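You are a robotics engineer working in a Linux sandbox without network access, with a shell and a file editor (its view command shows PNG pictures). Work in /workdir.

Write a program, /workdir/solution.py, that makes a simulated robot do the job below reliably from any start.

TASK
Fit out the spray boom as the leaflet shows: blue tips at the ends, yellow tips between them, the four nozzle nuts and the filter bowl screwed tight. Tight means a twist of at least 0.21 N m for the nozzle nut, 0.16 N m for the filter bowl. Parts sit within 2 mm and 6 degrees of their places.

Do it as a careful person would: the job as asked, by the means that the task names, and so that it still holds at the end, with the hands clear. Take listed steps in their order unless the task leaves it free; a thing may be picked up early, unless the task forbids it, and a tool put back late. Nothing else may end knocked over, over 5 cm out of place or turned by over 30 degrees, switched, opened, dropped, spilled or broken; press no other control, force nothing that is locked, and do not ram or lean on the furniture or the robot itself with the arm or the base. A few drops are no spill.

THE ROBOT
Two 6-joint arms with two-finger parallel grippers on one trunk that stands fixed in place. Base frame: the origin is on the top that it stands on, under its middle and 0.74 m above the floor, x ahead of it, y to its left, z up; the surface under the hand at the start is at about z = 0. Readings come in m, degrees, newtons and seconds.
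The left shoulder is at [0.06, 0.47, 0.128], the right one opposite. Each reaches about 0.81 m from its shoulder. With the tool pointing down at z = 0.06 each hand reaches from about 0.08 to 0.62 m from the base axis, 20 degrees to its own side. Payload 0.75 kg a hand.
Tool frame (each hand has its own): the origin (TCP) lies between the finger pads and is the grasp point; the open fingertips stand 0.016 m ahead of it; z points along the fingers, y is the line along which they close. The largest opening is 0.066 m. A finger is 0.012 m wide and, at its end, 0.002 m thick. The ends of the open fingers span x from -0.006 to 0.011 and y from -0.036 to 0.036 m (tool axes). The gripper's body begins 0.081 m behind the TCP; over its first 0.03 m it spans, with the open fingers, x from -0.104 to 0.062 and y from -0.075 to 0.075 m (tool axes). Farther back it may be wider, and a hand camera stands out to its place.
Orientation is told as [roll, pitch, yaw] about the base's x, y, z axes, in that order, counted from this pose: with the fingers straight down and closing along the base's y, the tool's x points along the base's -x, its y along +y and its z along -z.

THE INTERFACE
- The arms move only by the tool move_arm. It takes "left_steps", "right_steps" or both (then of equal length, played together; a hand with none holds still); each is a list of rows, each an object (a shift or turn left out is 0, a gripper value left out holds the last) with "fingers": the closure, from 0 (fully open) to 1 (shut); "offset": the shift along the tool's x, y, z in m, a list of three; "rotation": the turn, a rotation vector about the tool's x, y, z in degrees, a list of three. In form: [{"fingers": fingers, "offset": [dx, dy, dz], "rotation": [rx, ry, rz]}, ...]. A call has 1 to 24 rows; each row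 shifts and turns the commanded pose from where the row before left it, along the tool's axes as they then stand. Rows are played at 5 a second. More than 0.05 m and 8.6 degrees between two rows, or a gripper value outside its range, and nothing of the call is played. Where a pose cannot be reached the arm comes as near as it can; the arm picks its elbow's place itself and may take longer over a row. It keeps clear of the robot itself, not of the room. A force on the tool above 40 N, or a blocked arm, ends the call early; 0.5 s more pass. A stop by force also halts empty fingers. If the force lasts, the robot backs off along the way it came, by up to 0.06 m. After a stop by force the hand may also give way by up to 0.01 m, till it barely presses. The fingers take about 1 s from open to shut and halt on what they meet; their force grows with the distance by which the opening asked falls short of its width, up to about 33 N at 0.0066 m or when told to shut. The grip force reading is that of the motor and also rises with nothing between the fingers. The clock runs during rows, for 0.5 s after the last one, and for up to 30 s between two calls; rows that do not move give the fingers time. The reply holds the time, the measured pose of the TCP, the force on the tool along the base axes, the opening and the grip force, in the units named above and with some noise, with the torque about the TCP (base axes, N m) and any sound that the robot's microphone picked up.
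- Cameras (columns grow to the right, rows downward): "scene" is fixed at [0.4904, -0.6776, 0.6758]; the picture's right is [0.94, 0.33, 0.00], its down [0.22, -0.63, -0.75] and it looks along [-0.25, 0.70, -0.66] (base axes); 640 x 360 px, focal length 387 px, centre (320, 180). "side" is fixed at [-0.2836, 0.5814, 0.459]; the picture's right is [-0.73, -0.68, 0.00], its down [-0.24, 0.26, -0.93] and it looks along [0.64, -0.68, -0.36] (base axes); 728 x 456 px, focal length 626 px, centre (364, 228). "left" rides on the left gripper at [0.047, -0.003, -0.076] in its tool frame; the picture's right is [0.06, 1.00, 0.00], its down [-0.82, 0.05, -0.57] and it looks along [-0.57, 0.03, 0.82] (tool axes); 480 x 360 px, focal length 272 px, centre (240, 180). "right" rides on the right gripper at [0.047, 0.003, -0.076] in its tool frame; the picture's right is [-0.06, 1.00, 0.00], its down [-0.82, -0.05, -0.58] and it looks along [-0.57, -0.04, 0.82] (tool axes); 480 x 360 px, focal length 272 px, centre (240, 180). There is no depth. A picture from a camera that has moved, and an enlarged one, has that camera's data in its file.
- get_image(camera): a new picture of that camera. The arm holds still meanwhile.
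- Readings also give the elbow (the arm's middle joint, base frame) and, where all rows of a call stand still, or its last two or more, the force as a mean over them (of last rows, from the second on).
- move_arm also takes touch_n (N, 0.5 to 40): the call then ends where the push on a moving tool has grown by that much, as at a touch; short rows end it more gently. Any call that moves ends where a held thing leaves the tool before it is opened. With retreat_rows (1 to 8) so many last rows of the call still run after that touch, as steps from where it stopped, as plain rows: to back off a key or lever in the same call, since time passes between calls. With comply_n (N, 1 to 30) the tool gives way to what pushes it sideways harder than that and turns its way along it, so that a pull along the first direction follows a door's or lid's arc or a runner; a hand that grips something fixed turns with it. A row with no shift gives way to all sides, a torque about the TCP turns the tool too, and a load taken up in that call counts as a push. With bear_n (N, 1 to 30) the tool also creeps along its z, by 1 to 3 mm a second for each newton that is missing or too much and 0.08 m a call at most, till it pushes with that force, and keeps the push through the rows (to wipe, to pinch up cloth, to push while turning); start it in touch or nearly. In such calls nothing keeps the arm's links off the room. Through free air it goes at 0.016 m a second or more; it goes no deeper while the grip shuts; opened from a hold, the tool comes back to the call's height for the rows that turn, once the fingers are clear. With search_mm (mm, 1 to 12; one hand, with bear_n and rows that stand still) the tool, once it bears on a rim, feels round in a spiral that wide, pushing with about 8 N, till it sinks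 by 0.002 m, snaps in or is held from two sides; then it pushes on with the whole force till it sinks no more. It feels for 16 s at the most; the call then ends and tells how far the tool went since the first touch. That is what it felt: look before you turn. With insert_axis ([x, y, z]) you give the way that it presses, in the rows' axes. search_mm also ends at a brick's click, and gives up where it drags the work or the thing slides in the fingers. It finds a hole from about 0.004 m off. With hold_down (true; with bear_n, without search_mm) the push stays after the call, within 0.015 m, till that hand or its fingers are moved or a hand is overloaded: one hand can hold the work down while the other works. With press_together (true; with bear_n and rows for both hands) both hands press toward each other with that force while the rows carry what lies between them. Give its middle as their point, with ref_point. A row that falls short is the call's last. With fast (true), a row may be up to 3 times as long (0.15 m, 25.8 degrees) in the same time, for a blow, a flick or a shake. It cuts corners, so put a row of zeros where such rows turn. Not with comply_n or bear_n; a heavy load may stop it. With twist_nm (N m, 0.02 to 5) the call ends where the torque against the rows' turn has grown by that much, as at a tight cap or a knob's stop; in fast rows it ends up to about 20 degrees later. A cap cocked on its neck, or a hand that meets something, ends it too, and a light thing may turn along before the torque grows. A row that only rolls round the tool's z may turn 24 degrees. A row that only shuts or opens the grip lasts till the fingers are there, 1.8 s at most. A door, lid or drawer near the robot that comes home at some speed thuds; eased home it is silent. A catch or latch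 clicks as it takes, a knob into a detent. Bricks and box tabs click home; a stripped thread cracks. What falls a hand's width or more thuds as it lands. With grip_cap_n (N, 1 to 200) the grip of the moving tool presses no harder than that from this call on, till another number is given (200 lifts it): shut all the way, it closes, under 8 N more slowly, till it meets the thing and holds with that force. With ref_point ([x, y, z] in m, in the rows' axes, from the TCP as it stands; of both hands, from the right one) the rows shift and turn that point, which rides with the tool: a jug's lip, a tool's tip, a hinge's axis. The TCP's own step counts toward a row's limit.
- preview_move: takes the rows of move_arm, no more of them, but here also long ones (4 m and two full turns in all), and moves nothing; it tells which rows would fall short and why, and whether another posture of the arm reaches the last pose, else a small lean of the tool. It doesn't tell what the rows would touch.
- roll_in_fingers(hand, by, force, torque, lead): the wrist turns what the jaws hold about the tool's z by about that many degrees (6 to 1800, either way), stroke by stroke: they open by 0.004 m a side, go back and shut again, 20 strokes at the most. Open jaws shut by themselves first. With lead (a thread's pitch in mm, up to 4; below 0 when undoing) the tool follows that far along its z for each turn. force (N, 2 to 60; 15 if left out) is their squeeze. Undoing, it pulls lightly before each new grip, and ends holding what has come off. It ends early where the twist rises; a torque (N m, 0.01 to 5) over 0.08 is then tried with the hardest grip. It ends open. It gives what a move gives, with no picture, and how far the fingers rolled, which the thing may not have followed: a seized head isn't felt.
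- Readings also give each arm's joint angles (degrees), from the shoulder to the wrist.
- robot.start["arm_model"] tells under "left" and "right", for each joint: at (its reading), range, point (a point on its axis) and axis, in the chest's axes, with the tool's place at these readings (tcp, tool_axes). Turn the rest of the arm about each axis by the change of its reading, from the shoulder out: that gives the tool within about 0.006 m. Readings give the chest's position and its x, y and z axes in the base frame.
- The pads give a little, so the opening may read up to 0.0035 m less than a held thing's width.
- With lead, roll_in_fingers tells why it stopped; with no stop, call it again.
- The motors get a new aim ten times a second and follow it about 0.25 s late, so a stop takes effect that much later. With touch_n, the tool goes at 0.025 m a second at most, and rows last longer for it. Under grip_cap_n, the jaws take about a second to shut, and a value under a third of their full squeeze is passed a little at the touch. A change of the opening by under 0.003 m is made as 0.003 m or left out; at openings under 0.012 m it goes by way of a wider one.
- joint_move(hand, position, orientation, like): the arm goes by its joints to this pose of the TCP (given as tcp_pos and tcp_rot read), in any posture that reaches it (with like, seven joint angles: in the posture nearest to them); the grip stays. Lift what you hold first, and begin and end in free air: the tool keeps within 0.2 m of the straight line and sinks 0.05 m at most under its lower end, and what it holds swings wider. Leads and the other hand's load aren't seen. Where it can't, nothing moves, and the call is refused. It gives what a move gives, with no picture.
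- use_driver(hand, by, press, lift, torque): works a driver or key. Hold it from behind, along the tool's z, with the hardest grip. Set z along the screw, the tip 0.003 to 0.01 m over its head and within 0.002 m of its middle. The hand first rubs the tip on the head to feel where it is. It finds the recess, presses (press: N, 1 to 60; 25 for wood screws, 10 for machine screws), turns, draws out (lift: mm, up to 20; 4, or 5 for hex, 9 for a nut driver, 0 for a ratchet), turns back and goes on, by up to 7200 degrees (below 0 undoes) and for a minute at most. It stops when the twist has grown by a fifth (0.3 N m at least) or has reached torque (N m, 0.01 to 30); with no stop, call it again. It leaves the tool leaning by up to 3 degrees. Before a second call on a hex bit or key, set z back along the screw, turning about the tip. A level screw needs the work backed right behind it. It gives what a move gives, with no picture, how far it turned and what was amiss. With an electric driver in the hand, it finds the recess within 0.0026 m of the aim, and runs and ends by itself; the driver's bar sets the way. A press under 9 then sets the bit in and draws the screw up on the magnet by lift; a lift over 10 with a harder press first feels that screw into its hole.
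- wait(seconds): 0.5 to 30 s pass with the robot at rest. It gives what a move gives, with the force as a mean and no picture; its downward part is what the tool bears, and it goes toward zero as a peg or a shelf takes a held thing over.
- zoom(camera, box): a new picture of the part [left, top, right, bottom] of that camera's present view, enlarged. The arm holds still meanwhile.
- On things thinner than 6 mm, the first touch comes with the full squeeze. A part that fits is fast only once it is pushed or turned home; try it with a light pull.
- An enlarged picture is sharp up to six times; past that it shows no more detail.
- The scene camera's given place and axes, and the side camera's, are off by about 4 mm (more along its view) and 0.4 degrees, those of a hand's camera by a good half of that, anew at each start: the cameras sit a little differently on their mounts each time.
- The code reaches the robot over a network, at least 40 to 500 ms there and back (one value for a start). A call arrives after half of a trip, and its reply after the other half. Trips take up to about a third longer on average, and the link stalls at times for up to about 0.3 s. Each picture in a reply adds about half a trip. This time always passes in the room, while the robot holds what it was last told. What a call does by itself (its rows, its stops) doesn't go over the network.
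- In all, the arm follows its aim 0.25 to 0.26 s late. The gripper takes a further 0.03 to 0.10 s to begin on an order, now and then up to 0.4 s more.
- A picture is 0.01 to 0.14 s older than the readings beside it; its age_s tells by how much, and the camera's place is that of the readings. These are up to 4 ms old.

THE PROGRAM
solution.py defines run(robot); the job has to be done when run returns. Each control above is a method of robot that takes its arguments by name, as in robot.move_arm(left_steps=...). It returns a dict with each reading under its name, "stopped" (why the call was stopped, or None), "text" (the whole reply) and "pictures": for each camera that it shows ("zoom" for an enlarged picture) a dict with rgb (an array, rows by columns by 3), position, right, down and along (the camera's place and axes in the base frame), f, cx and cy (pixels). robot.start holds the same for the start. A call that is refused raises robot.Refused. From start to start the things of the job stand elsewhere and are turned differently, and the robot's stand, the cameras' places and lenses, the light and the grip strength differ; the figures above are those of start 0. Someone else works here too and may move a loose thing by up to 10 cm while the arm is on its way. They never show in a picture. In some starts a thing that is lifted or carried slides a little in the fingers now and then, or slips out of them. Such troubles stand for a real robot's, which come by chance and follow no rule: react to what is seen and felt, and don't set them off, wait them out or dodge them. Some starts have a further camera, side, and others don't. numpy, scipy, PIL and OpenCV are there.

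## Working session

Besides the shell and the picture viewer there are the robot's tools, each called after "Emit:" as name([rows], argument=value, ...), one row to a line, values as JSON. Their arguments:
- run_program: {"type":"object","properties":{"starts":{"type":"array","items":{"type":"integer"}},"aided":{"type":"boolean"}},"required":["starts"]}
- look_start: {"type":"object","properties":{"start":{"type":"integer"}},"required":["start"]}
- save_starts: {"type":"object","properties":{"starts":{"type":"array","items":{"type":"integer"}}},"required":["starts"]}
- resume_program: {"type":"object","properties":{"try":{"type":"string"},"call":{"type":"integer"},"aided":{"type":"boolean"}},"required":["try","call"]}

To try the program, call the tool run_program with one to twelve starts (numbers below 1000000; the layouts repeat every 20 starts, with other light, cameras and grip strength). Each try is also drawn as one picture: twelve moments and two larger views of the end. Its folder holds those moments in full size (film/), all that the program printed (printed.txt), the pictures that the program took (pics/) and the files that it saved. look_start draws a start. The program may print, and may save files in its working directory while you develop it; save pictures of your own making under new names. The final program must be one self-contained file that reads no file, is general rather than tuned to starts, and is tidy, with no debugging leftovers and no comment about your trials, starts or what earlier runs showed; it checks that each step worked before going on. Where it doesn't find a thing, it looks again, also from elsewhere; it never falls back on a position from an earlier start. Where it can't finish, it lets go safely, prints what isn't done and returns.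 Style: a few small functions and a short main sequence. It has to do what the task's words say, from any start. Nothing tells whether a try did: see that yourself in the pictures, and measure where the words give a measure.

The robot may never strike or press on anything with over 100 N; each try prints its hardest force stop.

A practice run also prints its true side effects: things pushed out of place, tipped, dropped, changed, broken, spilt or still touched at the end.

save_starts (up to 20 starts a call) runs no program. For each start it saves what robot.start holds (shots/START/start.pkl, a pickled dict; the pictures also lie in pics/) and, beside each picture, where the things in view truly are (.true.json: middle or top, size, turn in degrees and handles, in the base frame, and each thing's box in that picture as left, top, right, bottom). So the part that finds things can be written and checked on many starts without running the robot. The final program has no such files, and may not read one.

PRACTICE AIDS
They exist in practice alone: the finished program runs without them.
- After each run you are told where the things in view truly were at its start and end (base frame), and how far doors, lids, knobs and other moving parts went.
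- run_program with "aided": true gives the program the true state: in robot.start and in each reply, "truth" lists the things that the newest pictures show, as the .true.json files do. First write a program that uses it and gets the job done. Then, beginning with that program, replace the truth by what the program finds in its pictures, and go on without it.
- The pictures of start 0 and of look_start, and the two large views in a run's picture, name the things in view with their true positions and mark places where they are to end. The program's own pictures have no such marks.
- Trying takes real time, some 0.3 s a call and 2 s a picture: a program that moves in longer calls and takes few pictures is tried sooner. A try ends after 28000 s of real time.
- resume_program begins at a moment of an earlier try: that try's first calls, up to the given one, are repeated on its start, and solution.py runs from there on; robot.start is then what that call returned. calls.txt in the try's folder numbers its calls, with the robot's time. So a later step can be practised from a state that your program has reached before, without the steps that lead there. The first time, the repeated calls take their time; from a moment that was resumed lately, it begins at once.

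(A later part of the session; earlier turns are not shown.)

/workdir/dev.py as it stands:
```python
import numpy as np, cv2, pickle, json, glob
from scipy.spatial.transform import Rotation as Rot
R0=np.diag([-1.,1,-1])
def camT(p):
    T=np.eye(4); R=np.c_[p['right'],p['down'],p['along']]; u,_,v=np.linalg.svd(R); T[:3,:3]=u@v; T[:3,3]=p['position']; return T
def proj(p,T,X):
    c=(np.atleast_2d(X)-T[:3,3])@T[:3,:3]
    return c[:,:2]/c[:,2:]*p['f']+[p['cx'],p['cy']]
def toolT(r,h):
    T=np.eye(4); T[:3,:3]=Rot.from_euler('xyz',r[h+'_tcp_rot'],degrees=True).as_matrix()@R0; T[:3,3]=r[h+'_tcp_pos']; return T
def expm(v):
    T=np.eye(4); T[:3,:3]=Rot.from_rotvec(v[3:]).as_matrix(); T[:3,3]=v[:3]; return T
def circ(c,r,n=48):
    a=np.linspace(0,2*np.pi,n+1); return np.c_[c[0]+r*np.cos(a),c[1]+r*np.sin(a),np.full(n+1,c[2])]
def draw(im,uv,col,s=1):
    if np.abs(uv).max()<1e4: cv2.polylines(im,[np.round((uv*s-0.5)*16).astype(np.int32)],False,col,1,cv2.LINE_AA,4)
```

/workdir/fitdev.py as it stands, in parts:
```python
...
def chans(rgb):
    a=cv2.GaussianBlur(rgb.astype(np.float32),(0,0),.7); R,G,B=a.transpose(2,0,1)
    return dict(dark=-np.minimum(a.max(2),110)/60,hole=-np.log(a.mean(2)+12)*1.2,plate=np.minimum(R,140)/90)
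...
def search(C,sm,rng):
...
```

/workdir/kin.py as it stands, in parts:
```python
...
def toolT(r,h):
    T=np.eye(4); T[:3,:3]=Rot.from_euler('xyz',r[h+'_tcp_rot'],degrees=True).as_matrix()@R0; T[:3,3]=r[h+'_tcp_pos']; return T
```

Emit:
run_program(starts=[1,14,7,15], aided=true)

```text
start 1: the program ran to its end; ended at 106 s after 84 calls; force stops 0; side effects: none; picture: runs/010_start1/film.png
truly, at the start (base frame, m): tip strainer middle [0.312, -0.077, 0.015], turned -68.0 degrees; blue spray tip middle [0.333, -0.34, 0.016], turned -90.0 degrees; tip strainer middle [0.197, 0.246, 0.015], turned -83.0 degrees; yellow spray tip middle [0.331, -0.244, 0.016], turned -89.0 degrees; tip strainer middle [0.372, 0.292, 0.015], turned -70.0 degrees; yellow spray tip middle [0.376, -0.292, 0.016], turned -87.0 degrees; tip strainer middle [0.486, 0.203, 0.015], turned 90.0 degrees; blue spray tip middle [0.375, -0.244, 0.016], turned -92.0 degrees; line filter middle [0.31, -0.03, 0.021], turned -82.0 degrees; nozzle nut middle [0.278, 0.281, 0.01], turned -39.0 degrees; nozzle nut middle [0.398, 0.164, 0.01], turned -113.0 degrees; nozzle nut middle [0.397, 0.113, 0.01], turned -89.0 degrees; nozzle nut middle [0.395, 0.052, 0.01], turned -100.0 degrees; filter bowl middle [0.386, -0.06, 0.018], turned 63.0 degrees; strainer board middle [0.31, 0.14, 0.007], turned -90.0 degrees; spray boom middle [0.22, -0.05, 0.039], turned -90.0 degrees
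truly, at the end (base frame, m): tip strainer middle [0.312, -0.077, 0.015], turned -68.0 degrees; blue spray tip middle [0.333, -0.34, 0.016], turned -90.0 degrees; tip strainer middle [0.197, 0.246, 0.015], turned -83.0 degrees; yellow spray tip middle [0.331, -0.244, 0.016], turned -89.0 degrees; tip strainer middle [0.372, 0.292, 0.015], turned -70.0 degrees; yellow spray tip middle [0.376, -0.292, 0.016], turned -87.0 degrees; tip strainer middle [0.486, 0.203, 0.015], turned 90.0 degrees; blue spray tip middle [0.375, -0.244, 0.016], turned -92.0 degrees; line filter middle [0.31, -0.03, 0.021], turned -82.0 degrees; nozzle nut middle [0.278, 0.281, 0.01], turned -39.0 degrees; nozzle nut middle [0.398, 0.164, 0.01], turned -113.0 degrees; nozzle nut middle [0.397, 0.113, 0.01], turned -89.0 degrees; nozzle nut middle [0.395, 0.052, 0.01], turned -100.0 degrees; filter bowl middle [0.386, -0.06, 0.018], turned 63.0 degrees; red spray tip middle [0.377, -0.34, 0.016], turned -89.0 degrees; red spray tip middle [0.332, -0.292, 0.016], turned -89.0 degrees
0 0.0661
0.35 0.043
0.7 0.02
0.85 0.0101
0 0.0661
0 0.0661
0.35 0.043
0.7 0.02
0.85 0.0101
0 0.0661

start 14: the program ran to its end; ended at 78 s after 84 calls; force stops 0; side effects: none; picture: runs/010_start14/film.png
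truly, at the start (base frame, m): tip strainer middle [0.232, 0.131, 0.015], turned -142.0 degrees; blue spray tip middle [0.256, -0.198, 0.016], turned -90.0 degrees; tip strainer middle [0.282, 0.35, 0.015], turned 133.0 degrees; yellow spray tip middle [0.255, -0.102, 0.016], turned -89.0 degrees; tip strainer middle [0.322, 0.253, 0.015], turned 23.0 degrees; yellow spray tip middle [0.299, -0.15, 0.016], turned -88.0 degrees; tip strainer middle [0.329, 0.293, 0.015], turned -105.0 degrees; blue spray tip middle [0.299, -0.102, 0.016], turned -92.0 degrees; line filter middle [0.212, -0.023, 0.021], turned -84.0 degrees; nozzle nut middle [0.335, 0.435, 0.01], turned 175.0 degrees; nozzle nut middle [0.274, 0.272, 0.01], turned -97.0 degrees; nozzle nut middle [0.29, 0.206, 0.01], turned -179.0 degrees; nozzle nut middle [0.299, 0.12, 0.01], turned -110.0 degrees; filter bowl middle [0.288, 0.054, 0.018], turned 35.0 degrees; red spray tip middle [0.3, -0.198, 0.016], turned -90.0 degrees; strainer board middle [0.21, 0.24, 0.007], turned -90.0 degrees
truly, at the end (base frame, m): tip strainer middle [0.232, 0.131, 0.015], turned -142.0 degrees; blue spray tip middle [0.256, -0.198, 0.016], turned -90.0 degrees; tip strainer middle [0.282, 0.35, 0.015], turned 133.0 degrees; yellow spray tip middle [0.255, -0.102, 0.016], turned -89.0 degrees; tip strainer middle [0.322, 0.253, 0.015], turned 23.0 degrees; yellow spray tip middle [0.299, -0.15, 0.016], turned -88.0 degrees; tip strainer middle [0.329, 0.293, 0.015], turned -105.0 degrees; blue spray tip middle [0.299, -0.102, 0.016], turned -92.0 degrees; line filter middle [0.212, -0.023, 0.021], turned -84.0 degrees; nozzle nut middle [0.335, 0.435, 0.01], turned 175.0 degrees; nozzle nut middle [0.274, 0.272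, 0.01], turned -97.0 degrees; nozzle nut middle [0.29, 0.206, 0.01], turned -179.0 degrees; nozzle nut middle [0.299, 0.12, 0.01], turned -110.0 degrees; filter bowl middle [0.288, 0.054, 0.018], turned 35.0 degrees; strainer board middle [0.21, 0.24, 0.007], turned -90.0 degrees; screw tin middle [0.413, 0.564, 0.032], turned -87.0 degrees
0 0.066
0.35 0.043
0.7 0.0199
0.85 0.01
0 0.0657
0 0.066
0.35 0.043
0.7 0.0199
0.85 0.01
0 0.0658

start 7: the program ran to its end; ended at 70 s after 84 calls; force stops 0; side effects: none; picture: runs/010_start7/film.png
truly, at the start (base frame, m): tip strainer middle [0.32, -0.128, 0.015], turned -46.0 degrees; blue spray tip middle [0.318, -0.367, 0.016], turned -79.0 degrees; tip strainer middle [0.287, -0.176, 0.015], turned 55.0 degrees; yellow spray tip middle [0.299, -0.273, 0.016], turned -79.0 degrees; tip strainer middle [0.148, 0.203, 0.015], turned -116.0 degrees; yellow spray tip middle [0.352, -0.312, 0.016], turned -77.0 degrees; tip strainer middle [0.307, 0.257, 0.015], turned 50.0 degrees; blue spray tip middle [0.342, -0.265, 0.016], turned -81.0 degrees; line filter middle [0.234, -0.062, 0.021], turned -111.0 degrees; nozzle nut middle [0.44, 0.13, 0.01], turned 53.0 degrees; nozzle nut middle [0.335, 0.143, 0.01], turned -166.0 degrees; nozzle nut middle [0.349, 0.088, 0.01], turned -75.0 degrees; nozzle nut middle [0.32, -0.021, 0.01], turned -107.0 degrees; filter bowl middle [0.264, -0.118, 0.025], turned -59.0 degrees; strainer board middle [0.26, 0.09, 0.007], turned -90.0 degrees; leaflet middle [0.514, -0.222, 0.133], turned -88.0 degrees
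truly, at the end (base frame, m): tip strainer middle [0.32, -0.128, 0.015], turned -46.0 degrees; blue spray tip middle [0.318, -0.367, 0.016], turned -79.0 degrees; tip strainer middle [0.287, -0.176, 0.015], turned 55.0 degrees; yellow spray tip middle [0.299, -0.273, 0.016], turned -79.0 degrees; tip strainer middle [0.148, 0.203, 0.015], turned -116.0 degrees; yellow spray tip middle [0.352, -0.312, 0.016], turned -77.0 degrees; tip strainer middle [0.307, 0.257, 0.015], turned 50.0 degrees; blue spray tip middle [0.342, -0.265, 0.016], turned -81.0 degrees; line filter middle [0.234, -0.062, 0.021], turned -111.0 degrees; nozzle nut middle [0.44, 0.13, 0.01], turned 53.0 degrees; nozzle nut middle [0.335, 0.143, 0.01], turned -166.0 degrees; nozzle nut middle [0.349, 0.088, 0.01], turned -75.0 degrees; nozzle nut middle [0.32, -0.021, 0.01], turned -107.0 degrees; filter bowl middle [0.264, -0.118, 0.025], turned -59.0 degrees; red spray tip middle [0.309, -0.32, 0.016], turned -78.0 degrees; red spray tip middle [0.361, -0.359, 0.016], turned -79.0 degrees
0 0.0659
0.35 0.0429
0.7 0.02
0.85 0.01
0 0.0659
0 0.0659
0.35 0.0429
0.7 0.02
0.85 0.01
0 0.0656

start 15: the program ran to its end; ended at 73 s after 84 calls; force stops 0; side effects: none; picture: runs/010_start15/film.png
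truly, at the start (base frame, m): tip strainer middle [0.41, -0.062, 0.015], turned 149.0 degrees; blue spray tip middle [0.371, -0.392, 0.016], turned -90.0 degrees; tip strainer middle [0.473, -0.17, 0.015], turned 22.0 degrees; yellow spray tip middle [0.37, -0.296, 0.016], turned -89.0 degrees; tip strainer middle [0.572, 0.134, 0.015], turned 81.0 degrees; yellow spray tip middle [0.415, -0.344, 0.016], turned -87.0 degrees; tip strainer middle [0.206, 0.149, 0.015], turned 51.0 degrees; blue spray tip middle [0.414, -0.296, 0.016], turned -92.0 degrees; line filter middle [0.337, -0.091, 0.021], turned -56.0 degrees; nozzle nut middle [0.336, 0.326, 0.01], turned 167.0 degrees; nozzle nut middle [0.492, 0.125, 0.01], turned 51.0 degrees; nozzle nut middle [0.437, 0.069, 0.01], turned -91.0 degrees; nozzle nut middle [0.461, -0.065, 0.01], turned -63.0 degrees; filter bowl middle [0.379, -0.181, 0.018], turned 19.0 degrees; spray boom middle [0.27, -0.1, 0.039], turned -90.0 degrees; strainer board middle [0.36, 0.09, 0.007], turned -90.0 degrees
truly, at the end (base frame, m): tip strainer middle [0.41, -0.062, 0.015], turned 149.0 degrees; blue spray tip middle [0.371, -0.392, 0.016], turned -90.0 degrees; tip strainer middle [0.473, -0.17, 0.015], turned 22.0 degrees; yellow spray tip middle [0.37, -0.296, 0.016], turned -89.0 degrees; tip strainer middle [0.572, 0.134, 0.015], turned 81.0 degrees; yellow spray tip middle [0.415, -0.344, 0.016], turned -87.0 degrees; tip strainer middle [0.206, 0.149, 0.015], turned 51.0 degrees; blue spray tip middle [0.414, -0.296, 0.016], turned -92.0 degrees; line filter middle [0.337, -0.091, 0.021], turned -56.0 degrees; nozzle nut middle [0.336, 0.326, 0.01], turned 167.0 degrees; nozzle nut middle [0.492, 0.125, 0.01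], turned 51.0 degrees; nozzle nut middle [0.437, 0.069, 0.01], turned -91.0 degrees; nozzle nut middle [0.461, -0.065, 0.01], turned -63.0 degrees; filter bowl middle [0.379, -0.181, 0.018], turned 19.0 degrees; red spray tip middle [0.371, -0.344, 0.016], turned -89.0 degrees; red spray tip middle [0.415, -0.392, 0.016], turned -89.0 degrees
0 0.0659
0.35 0.0429
0.7 0.02
0.85 0.01
0 0.0659
0 0.0659
0.35 0.0429
0.7 0.02
0.85 0.01
0 0.0659
```

```bash
cd /workdir; cat runs/010_start1/printed.txt; python3 -c "
from dev import *
s,L=pickle.load(open('runs/010_start1/log.pkl','rb'))
ims=[cv2.resize((255*(e['pic']['rgb'][:,:,::-1]/255.)**.55).astype(np.uint8),None,fx=1.3,fy=1.3) for e in L[:6]]
cv2.imwrite('v/a.png',np.vstack([np.hstack(ims[i:i+3]) for i in(0,3)]))
"
```

```text
0 0.0661
0.35 0.043
0.7 0.02
0.85 0.0101
0 0.0661
0 0.0661
0.35 0.043
0.7 0.02
0.85 0.0101
0 0.0661
```

View /workdir/v/a.png

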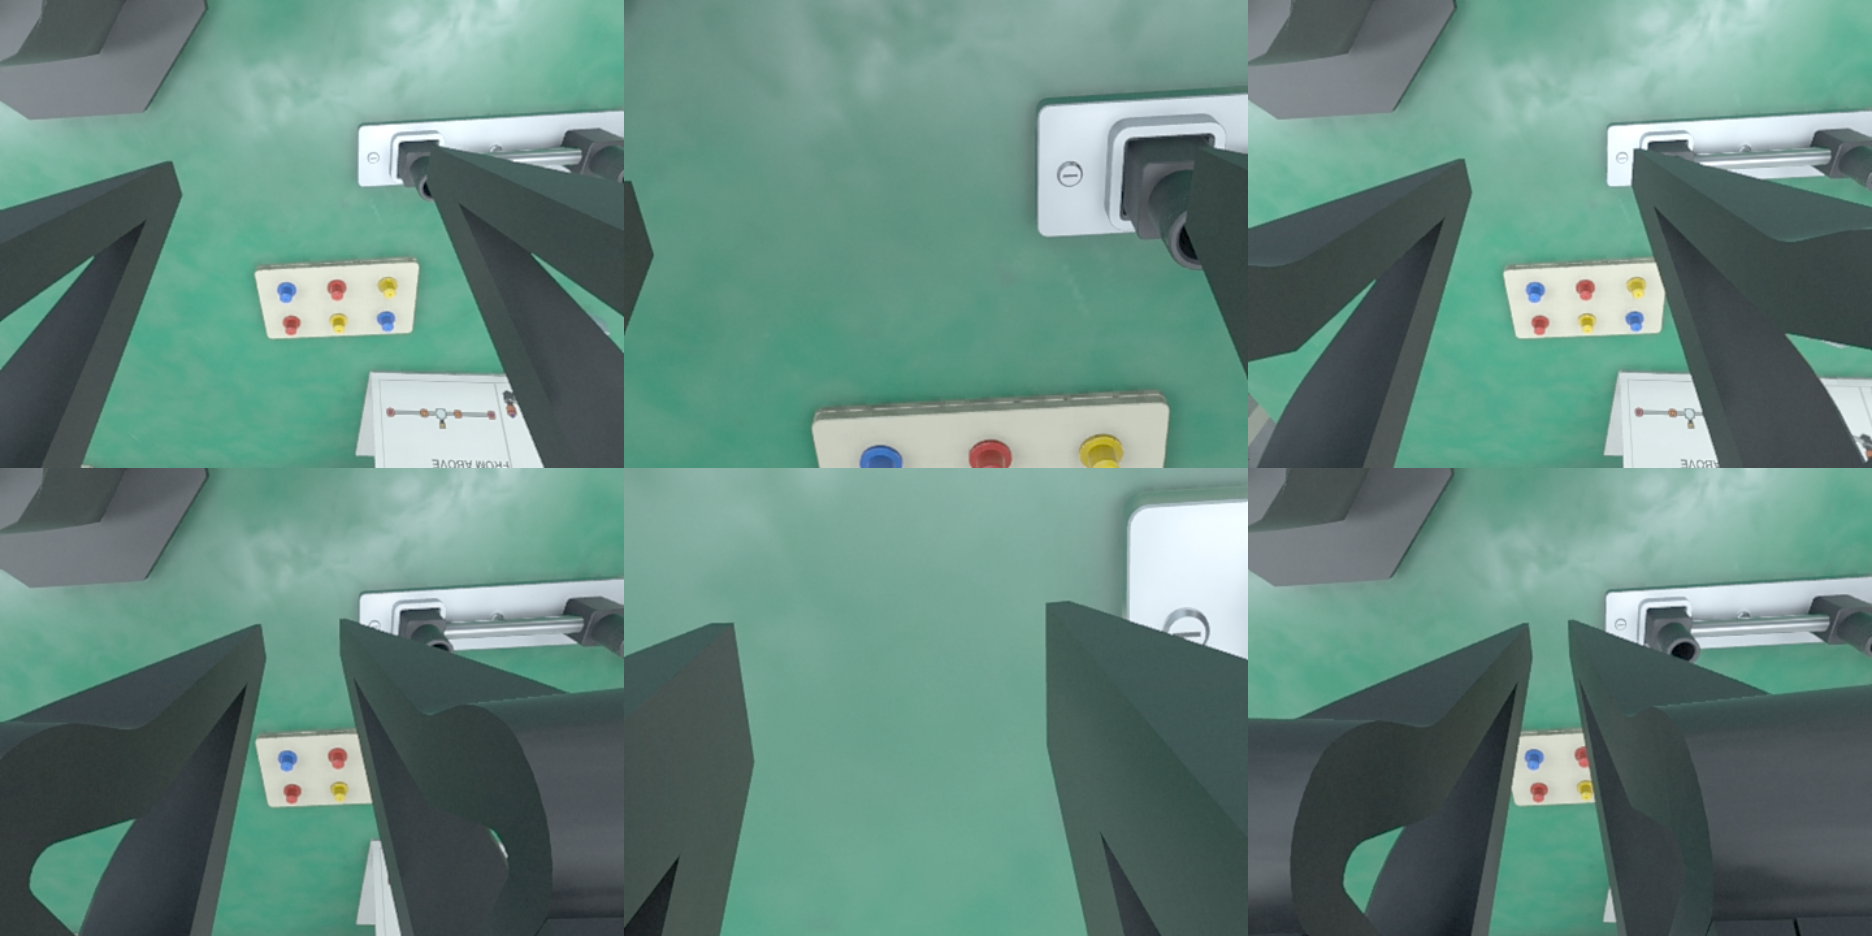

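```bash
cd /workdir; cat > f3.py <<'E'
from fitdev import *
np.set_printoptions(linewidth=200,suppress=True,precision=2)
for i in range(0,20,3):
    s=pickle.load(open(f'shots/{i}/start.pkl','rb'))
    for h in('left','right'):
        M=np.linalg.inv(toolT(s,h))@camT(s['pictures'][h]); print(i,h,M[:3,3]*1000,Rot.from_matrix(M[:3,:3]).as_rotvec(degrees=True),s['pictures'][h]['f'],end=' | ')
    print()
groups=[]
for d in sorted(glob.glob('runs/010*')):
    s,L=pickle.load(open(d+'/log.pkl','rb'))
    for h in('left','right'):
        M=np.linalg.inv(toolT(s,h))@camT(s['pictures'][h])
        groups.append(dict(n=d[5:]+h,M=M,pics=[(e['pic'],e['read'][h+'_width']) for e in L if e['hand']==h and e['tag'][:4]=='fing'],x=np.zeros(3)))
for i in range(20):
    s=pickle.load(open(f'shots/{i}/start.pkl','rb'))
    for h in('left','right'):
        groups.append(dict(n=f'{i}{h}',M=np.linalg.inv(toolT(s,h))@camT(s['pictures'][h]),pics=[(s['pictures'][h],s[h+'_width'])],x=np.zeros(3)))
G=dict(ax=6,bx=-3,az=16,bz=16,ay=0,by=0,cy=2,dx=12,dy=12,ex=-10,ey=0)
def poly(G,w):
    out=[]
    for s in(-1,1):
        P=np.array([[G['dx'],G['dy'],-14],[G['ax'],G['cy'],G['az']],[G['ax'],G['ay'],G['az']],[G['bx'],G['by'],G['bz']],[G['ex'],G['ey'],-14]])/1000
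        P[:,1]=s*(P[:,1]+w/2)
        out.append(np.vstack([P[k]+np.linspace(.15,.85,n)[:,None]*(P[k+1]-P[k]) for k,n in enumerate((12,2,8,12))]))
        out.append(np.vstack([np.tile(P[k+1]-P[k],(n,1))*s for k,n in enumerate((12,2,8,12))]))
    return np.vstack(out[::2]),np.vstack(out[1::2])
def Tm(g,x): T=g['M'].copy(); T[:3,3]+=x/1000; return T
for g in groups: g['C']=[chans(p['rgb'])['dark'] for p,w in g['pics']]
free=list(G)
for rng in(20,14,10,7,5,4,3,2,2,2):
    n=len(groups)*3+len(free); H=np.zeros((n,n)); b=np.zeros(n); tot=[]
    for gi,g in enumerate(groups):
        for (p,w),C in zip(g['pics'],g['C']):
            T=Tm(g,g['x']); X,D=poly(G,w); uv=proj(p,T,X); tg=proj(p,T,X+D*1e-3)-uv; tg/=np.linalg.norm(tg,axis=1)[:,None]; nn=np.c_[-tg[:,1],tg[:,0]]
            sc=(p['f']/271.7)**.5
            M=search({'d':C},[(i,'d',0,0,0,uv[i],nn[i]) for i in range(len(X)) if 3<uv[i,0]<477 and 3<uv[i,1]<357],rng*sc)
            if not M: continue
            ii=[m[0] for m in M]; U=np.array([m[4] for m in M])
            f=lambda G,x:((proj(p,Tm(g,x),poly(G,w)[0][ii])-U)*nn[ii]).sum(1)/sc
            r=f(G,g['x']); J=np.zeros((len(r),n))
            for j in range(3): J[:,gi*3+j]=(f(G,g['x']+np.eye(3)[j]*.01)-r)/.01
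            for j,k in enumerate(free): J[:,len(groups)*3+j]=(f({**G,k:G[k]+.01},g['x'])-r)/.01
            W=1/(1+(r/(rng/4))**2); H+=J.T@(J*W[:,None]); b+=J.T@(W*r); tot+=list(r)
    lam=.05; H+=np.diag([lam]*(3*len(groups))+[1e-3]*len(free)); b[:3*len(groups)]+=lam*np.concatenate([g['x'] for g in groups])
    x=-np.linalg.solve(H,b)
    for gi,g in enumerate(groups): g['x']=g['x']+x[gi*3:gi*3+3]
    for j,k in enumerate(free): G[k]+=x[len(groups)*3+j]
print(np.median(np.abs(tot)).round(3),{k:round(float(v),2) for k,v in G.items()})
for g in groups[:8]: print(g['n'],g['x'],g['M'][:3,3]*1000+g['x'])
X=np.array([g['x'] for g in groups]); print(X.mean(0),X.std(0)); X=np.array([g['x']+g['M'][:3,3]*1000 for g in groups]); print(X[::2].mean(0),X[::2].std(0),X[1::2].mean(0),X[1::2].std(0))
ims=[]
for gi,pi in((0,0),(0,4),(3,3),(5,4),(9,0),(20,0)):
    g=groups[gi]; p,w=g['pics'][pi]; im=(255*(p['rgb'][:,:,::-1]/255.)**.6).astype(np.uint8).copy()
    for u in proj(p,Tm(g,g['x']),poly(G,w)[0]): cv2.circle(im,tuple(np.round((u-.5)*16).astype(int)),16,(0,0,255),-1,cv2.LINE_AA,4)
    ims.append(im)
cv2.imwrite('v/a.png',np.vstack([np.hstack(ims[i:i+3]) for i in(0,3)]))
E
time python3 f3.py
```

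```text
0 left [ 46.75  -2.77 -75.83] [-28.03 -26.37  83.59] 271.7 | 0 right [ 47.27   2.55 -74.55] [-26.86 -28.53  90.15] 271.7 | 
3 left [ 47.52  -2.77 -75.9 ] [-28.1  -26.31  83.69] 271.7 | 3 right [ 46.26   2.82 -74.07] [-26.92 -28.39  90.25] 271.7 | 
6 left [ 47.29  -2.7  -76.14] [-28.07 -26.45  83.72] 271.7 | 6 right [ 46.47   2.49 -74.77] [-26.87 -28.51  90.32] 271.7 | 
9 left [ 46.67  -2.18 -76.37] [-28.03 -26.38  83.59] 271.7 | 9 right [ 47.45   2.45 -74.64] [-26.84 -28.5   90.16] 271.7 | 
12 left [ 46.52  -2.46 -75.87] [-28.12 -26.38  83.66] 271.7 | 12 right [ 47.8    2.76 -73.81] [-26.88 -28.49  90.25] 271.7 | 
15 left [ 47.48  -2.68 -76.05] [-28.09 -26.43  83.62] 271.7 | 15 right [ 46.77   2.55 -74.65] [-26.88 -28.52  90.21] 271.7 | 
18 left [ 46.57  -2.86 -75.96] [-28.17 -26.47  83.7 ] 271.7 | 18 right [ 47.41   3.02 -74.82] [-26.94 -28.42  90.31] 271.7 | 
0.221 {'ax': 8.64, 'bx': -1.13, 'az': 16.44, 'bz': 16.06, 'ay': 0.03, 'by': -0.1, 'cy': 1.64, 'dx': 14.68, 'dy': 14.97, 'ex': -12.12, 'ey': 3.05}
010_start1left [-1.4  -2.19 -0.51] [ 46.01  -5.27 -76.46]
010_start1right [-2.94  2.33  5.81] [ 43.44   5.28 -68.95]
010_start14left [0.74 0.42 1.61] [ 47.23  -2.72 -74.12]
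010_start14right [-2.02  4.43  0.31] [ 45.41   7.48 -74.04]
010_start15left [-2.17  0.87  2.05] [ 45.31  -1.81 -74.  ]
010_start15right [ 0.8   1.74 -1.19] [ 47.57   4.28 -75.84]
010_start7left [ 2.45 -1.78  0.68] [ 48.89  -4.77 -75.46]
010_start7right [-2.59 -0.36 -3.6 ] [ 45.34   2.91 -77.82]
[ 0.    0.04 -0.  ] [2.12 1.66 2.44]
[ 47.39  -3.22 -75.39] [1.82 1.43 1.6 ] [ 46.68   3.29 -74.99] [2.1  1.87 2.81]
real	0m6.230s
user	0m10.153s
sys	0m0.365s
```

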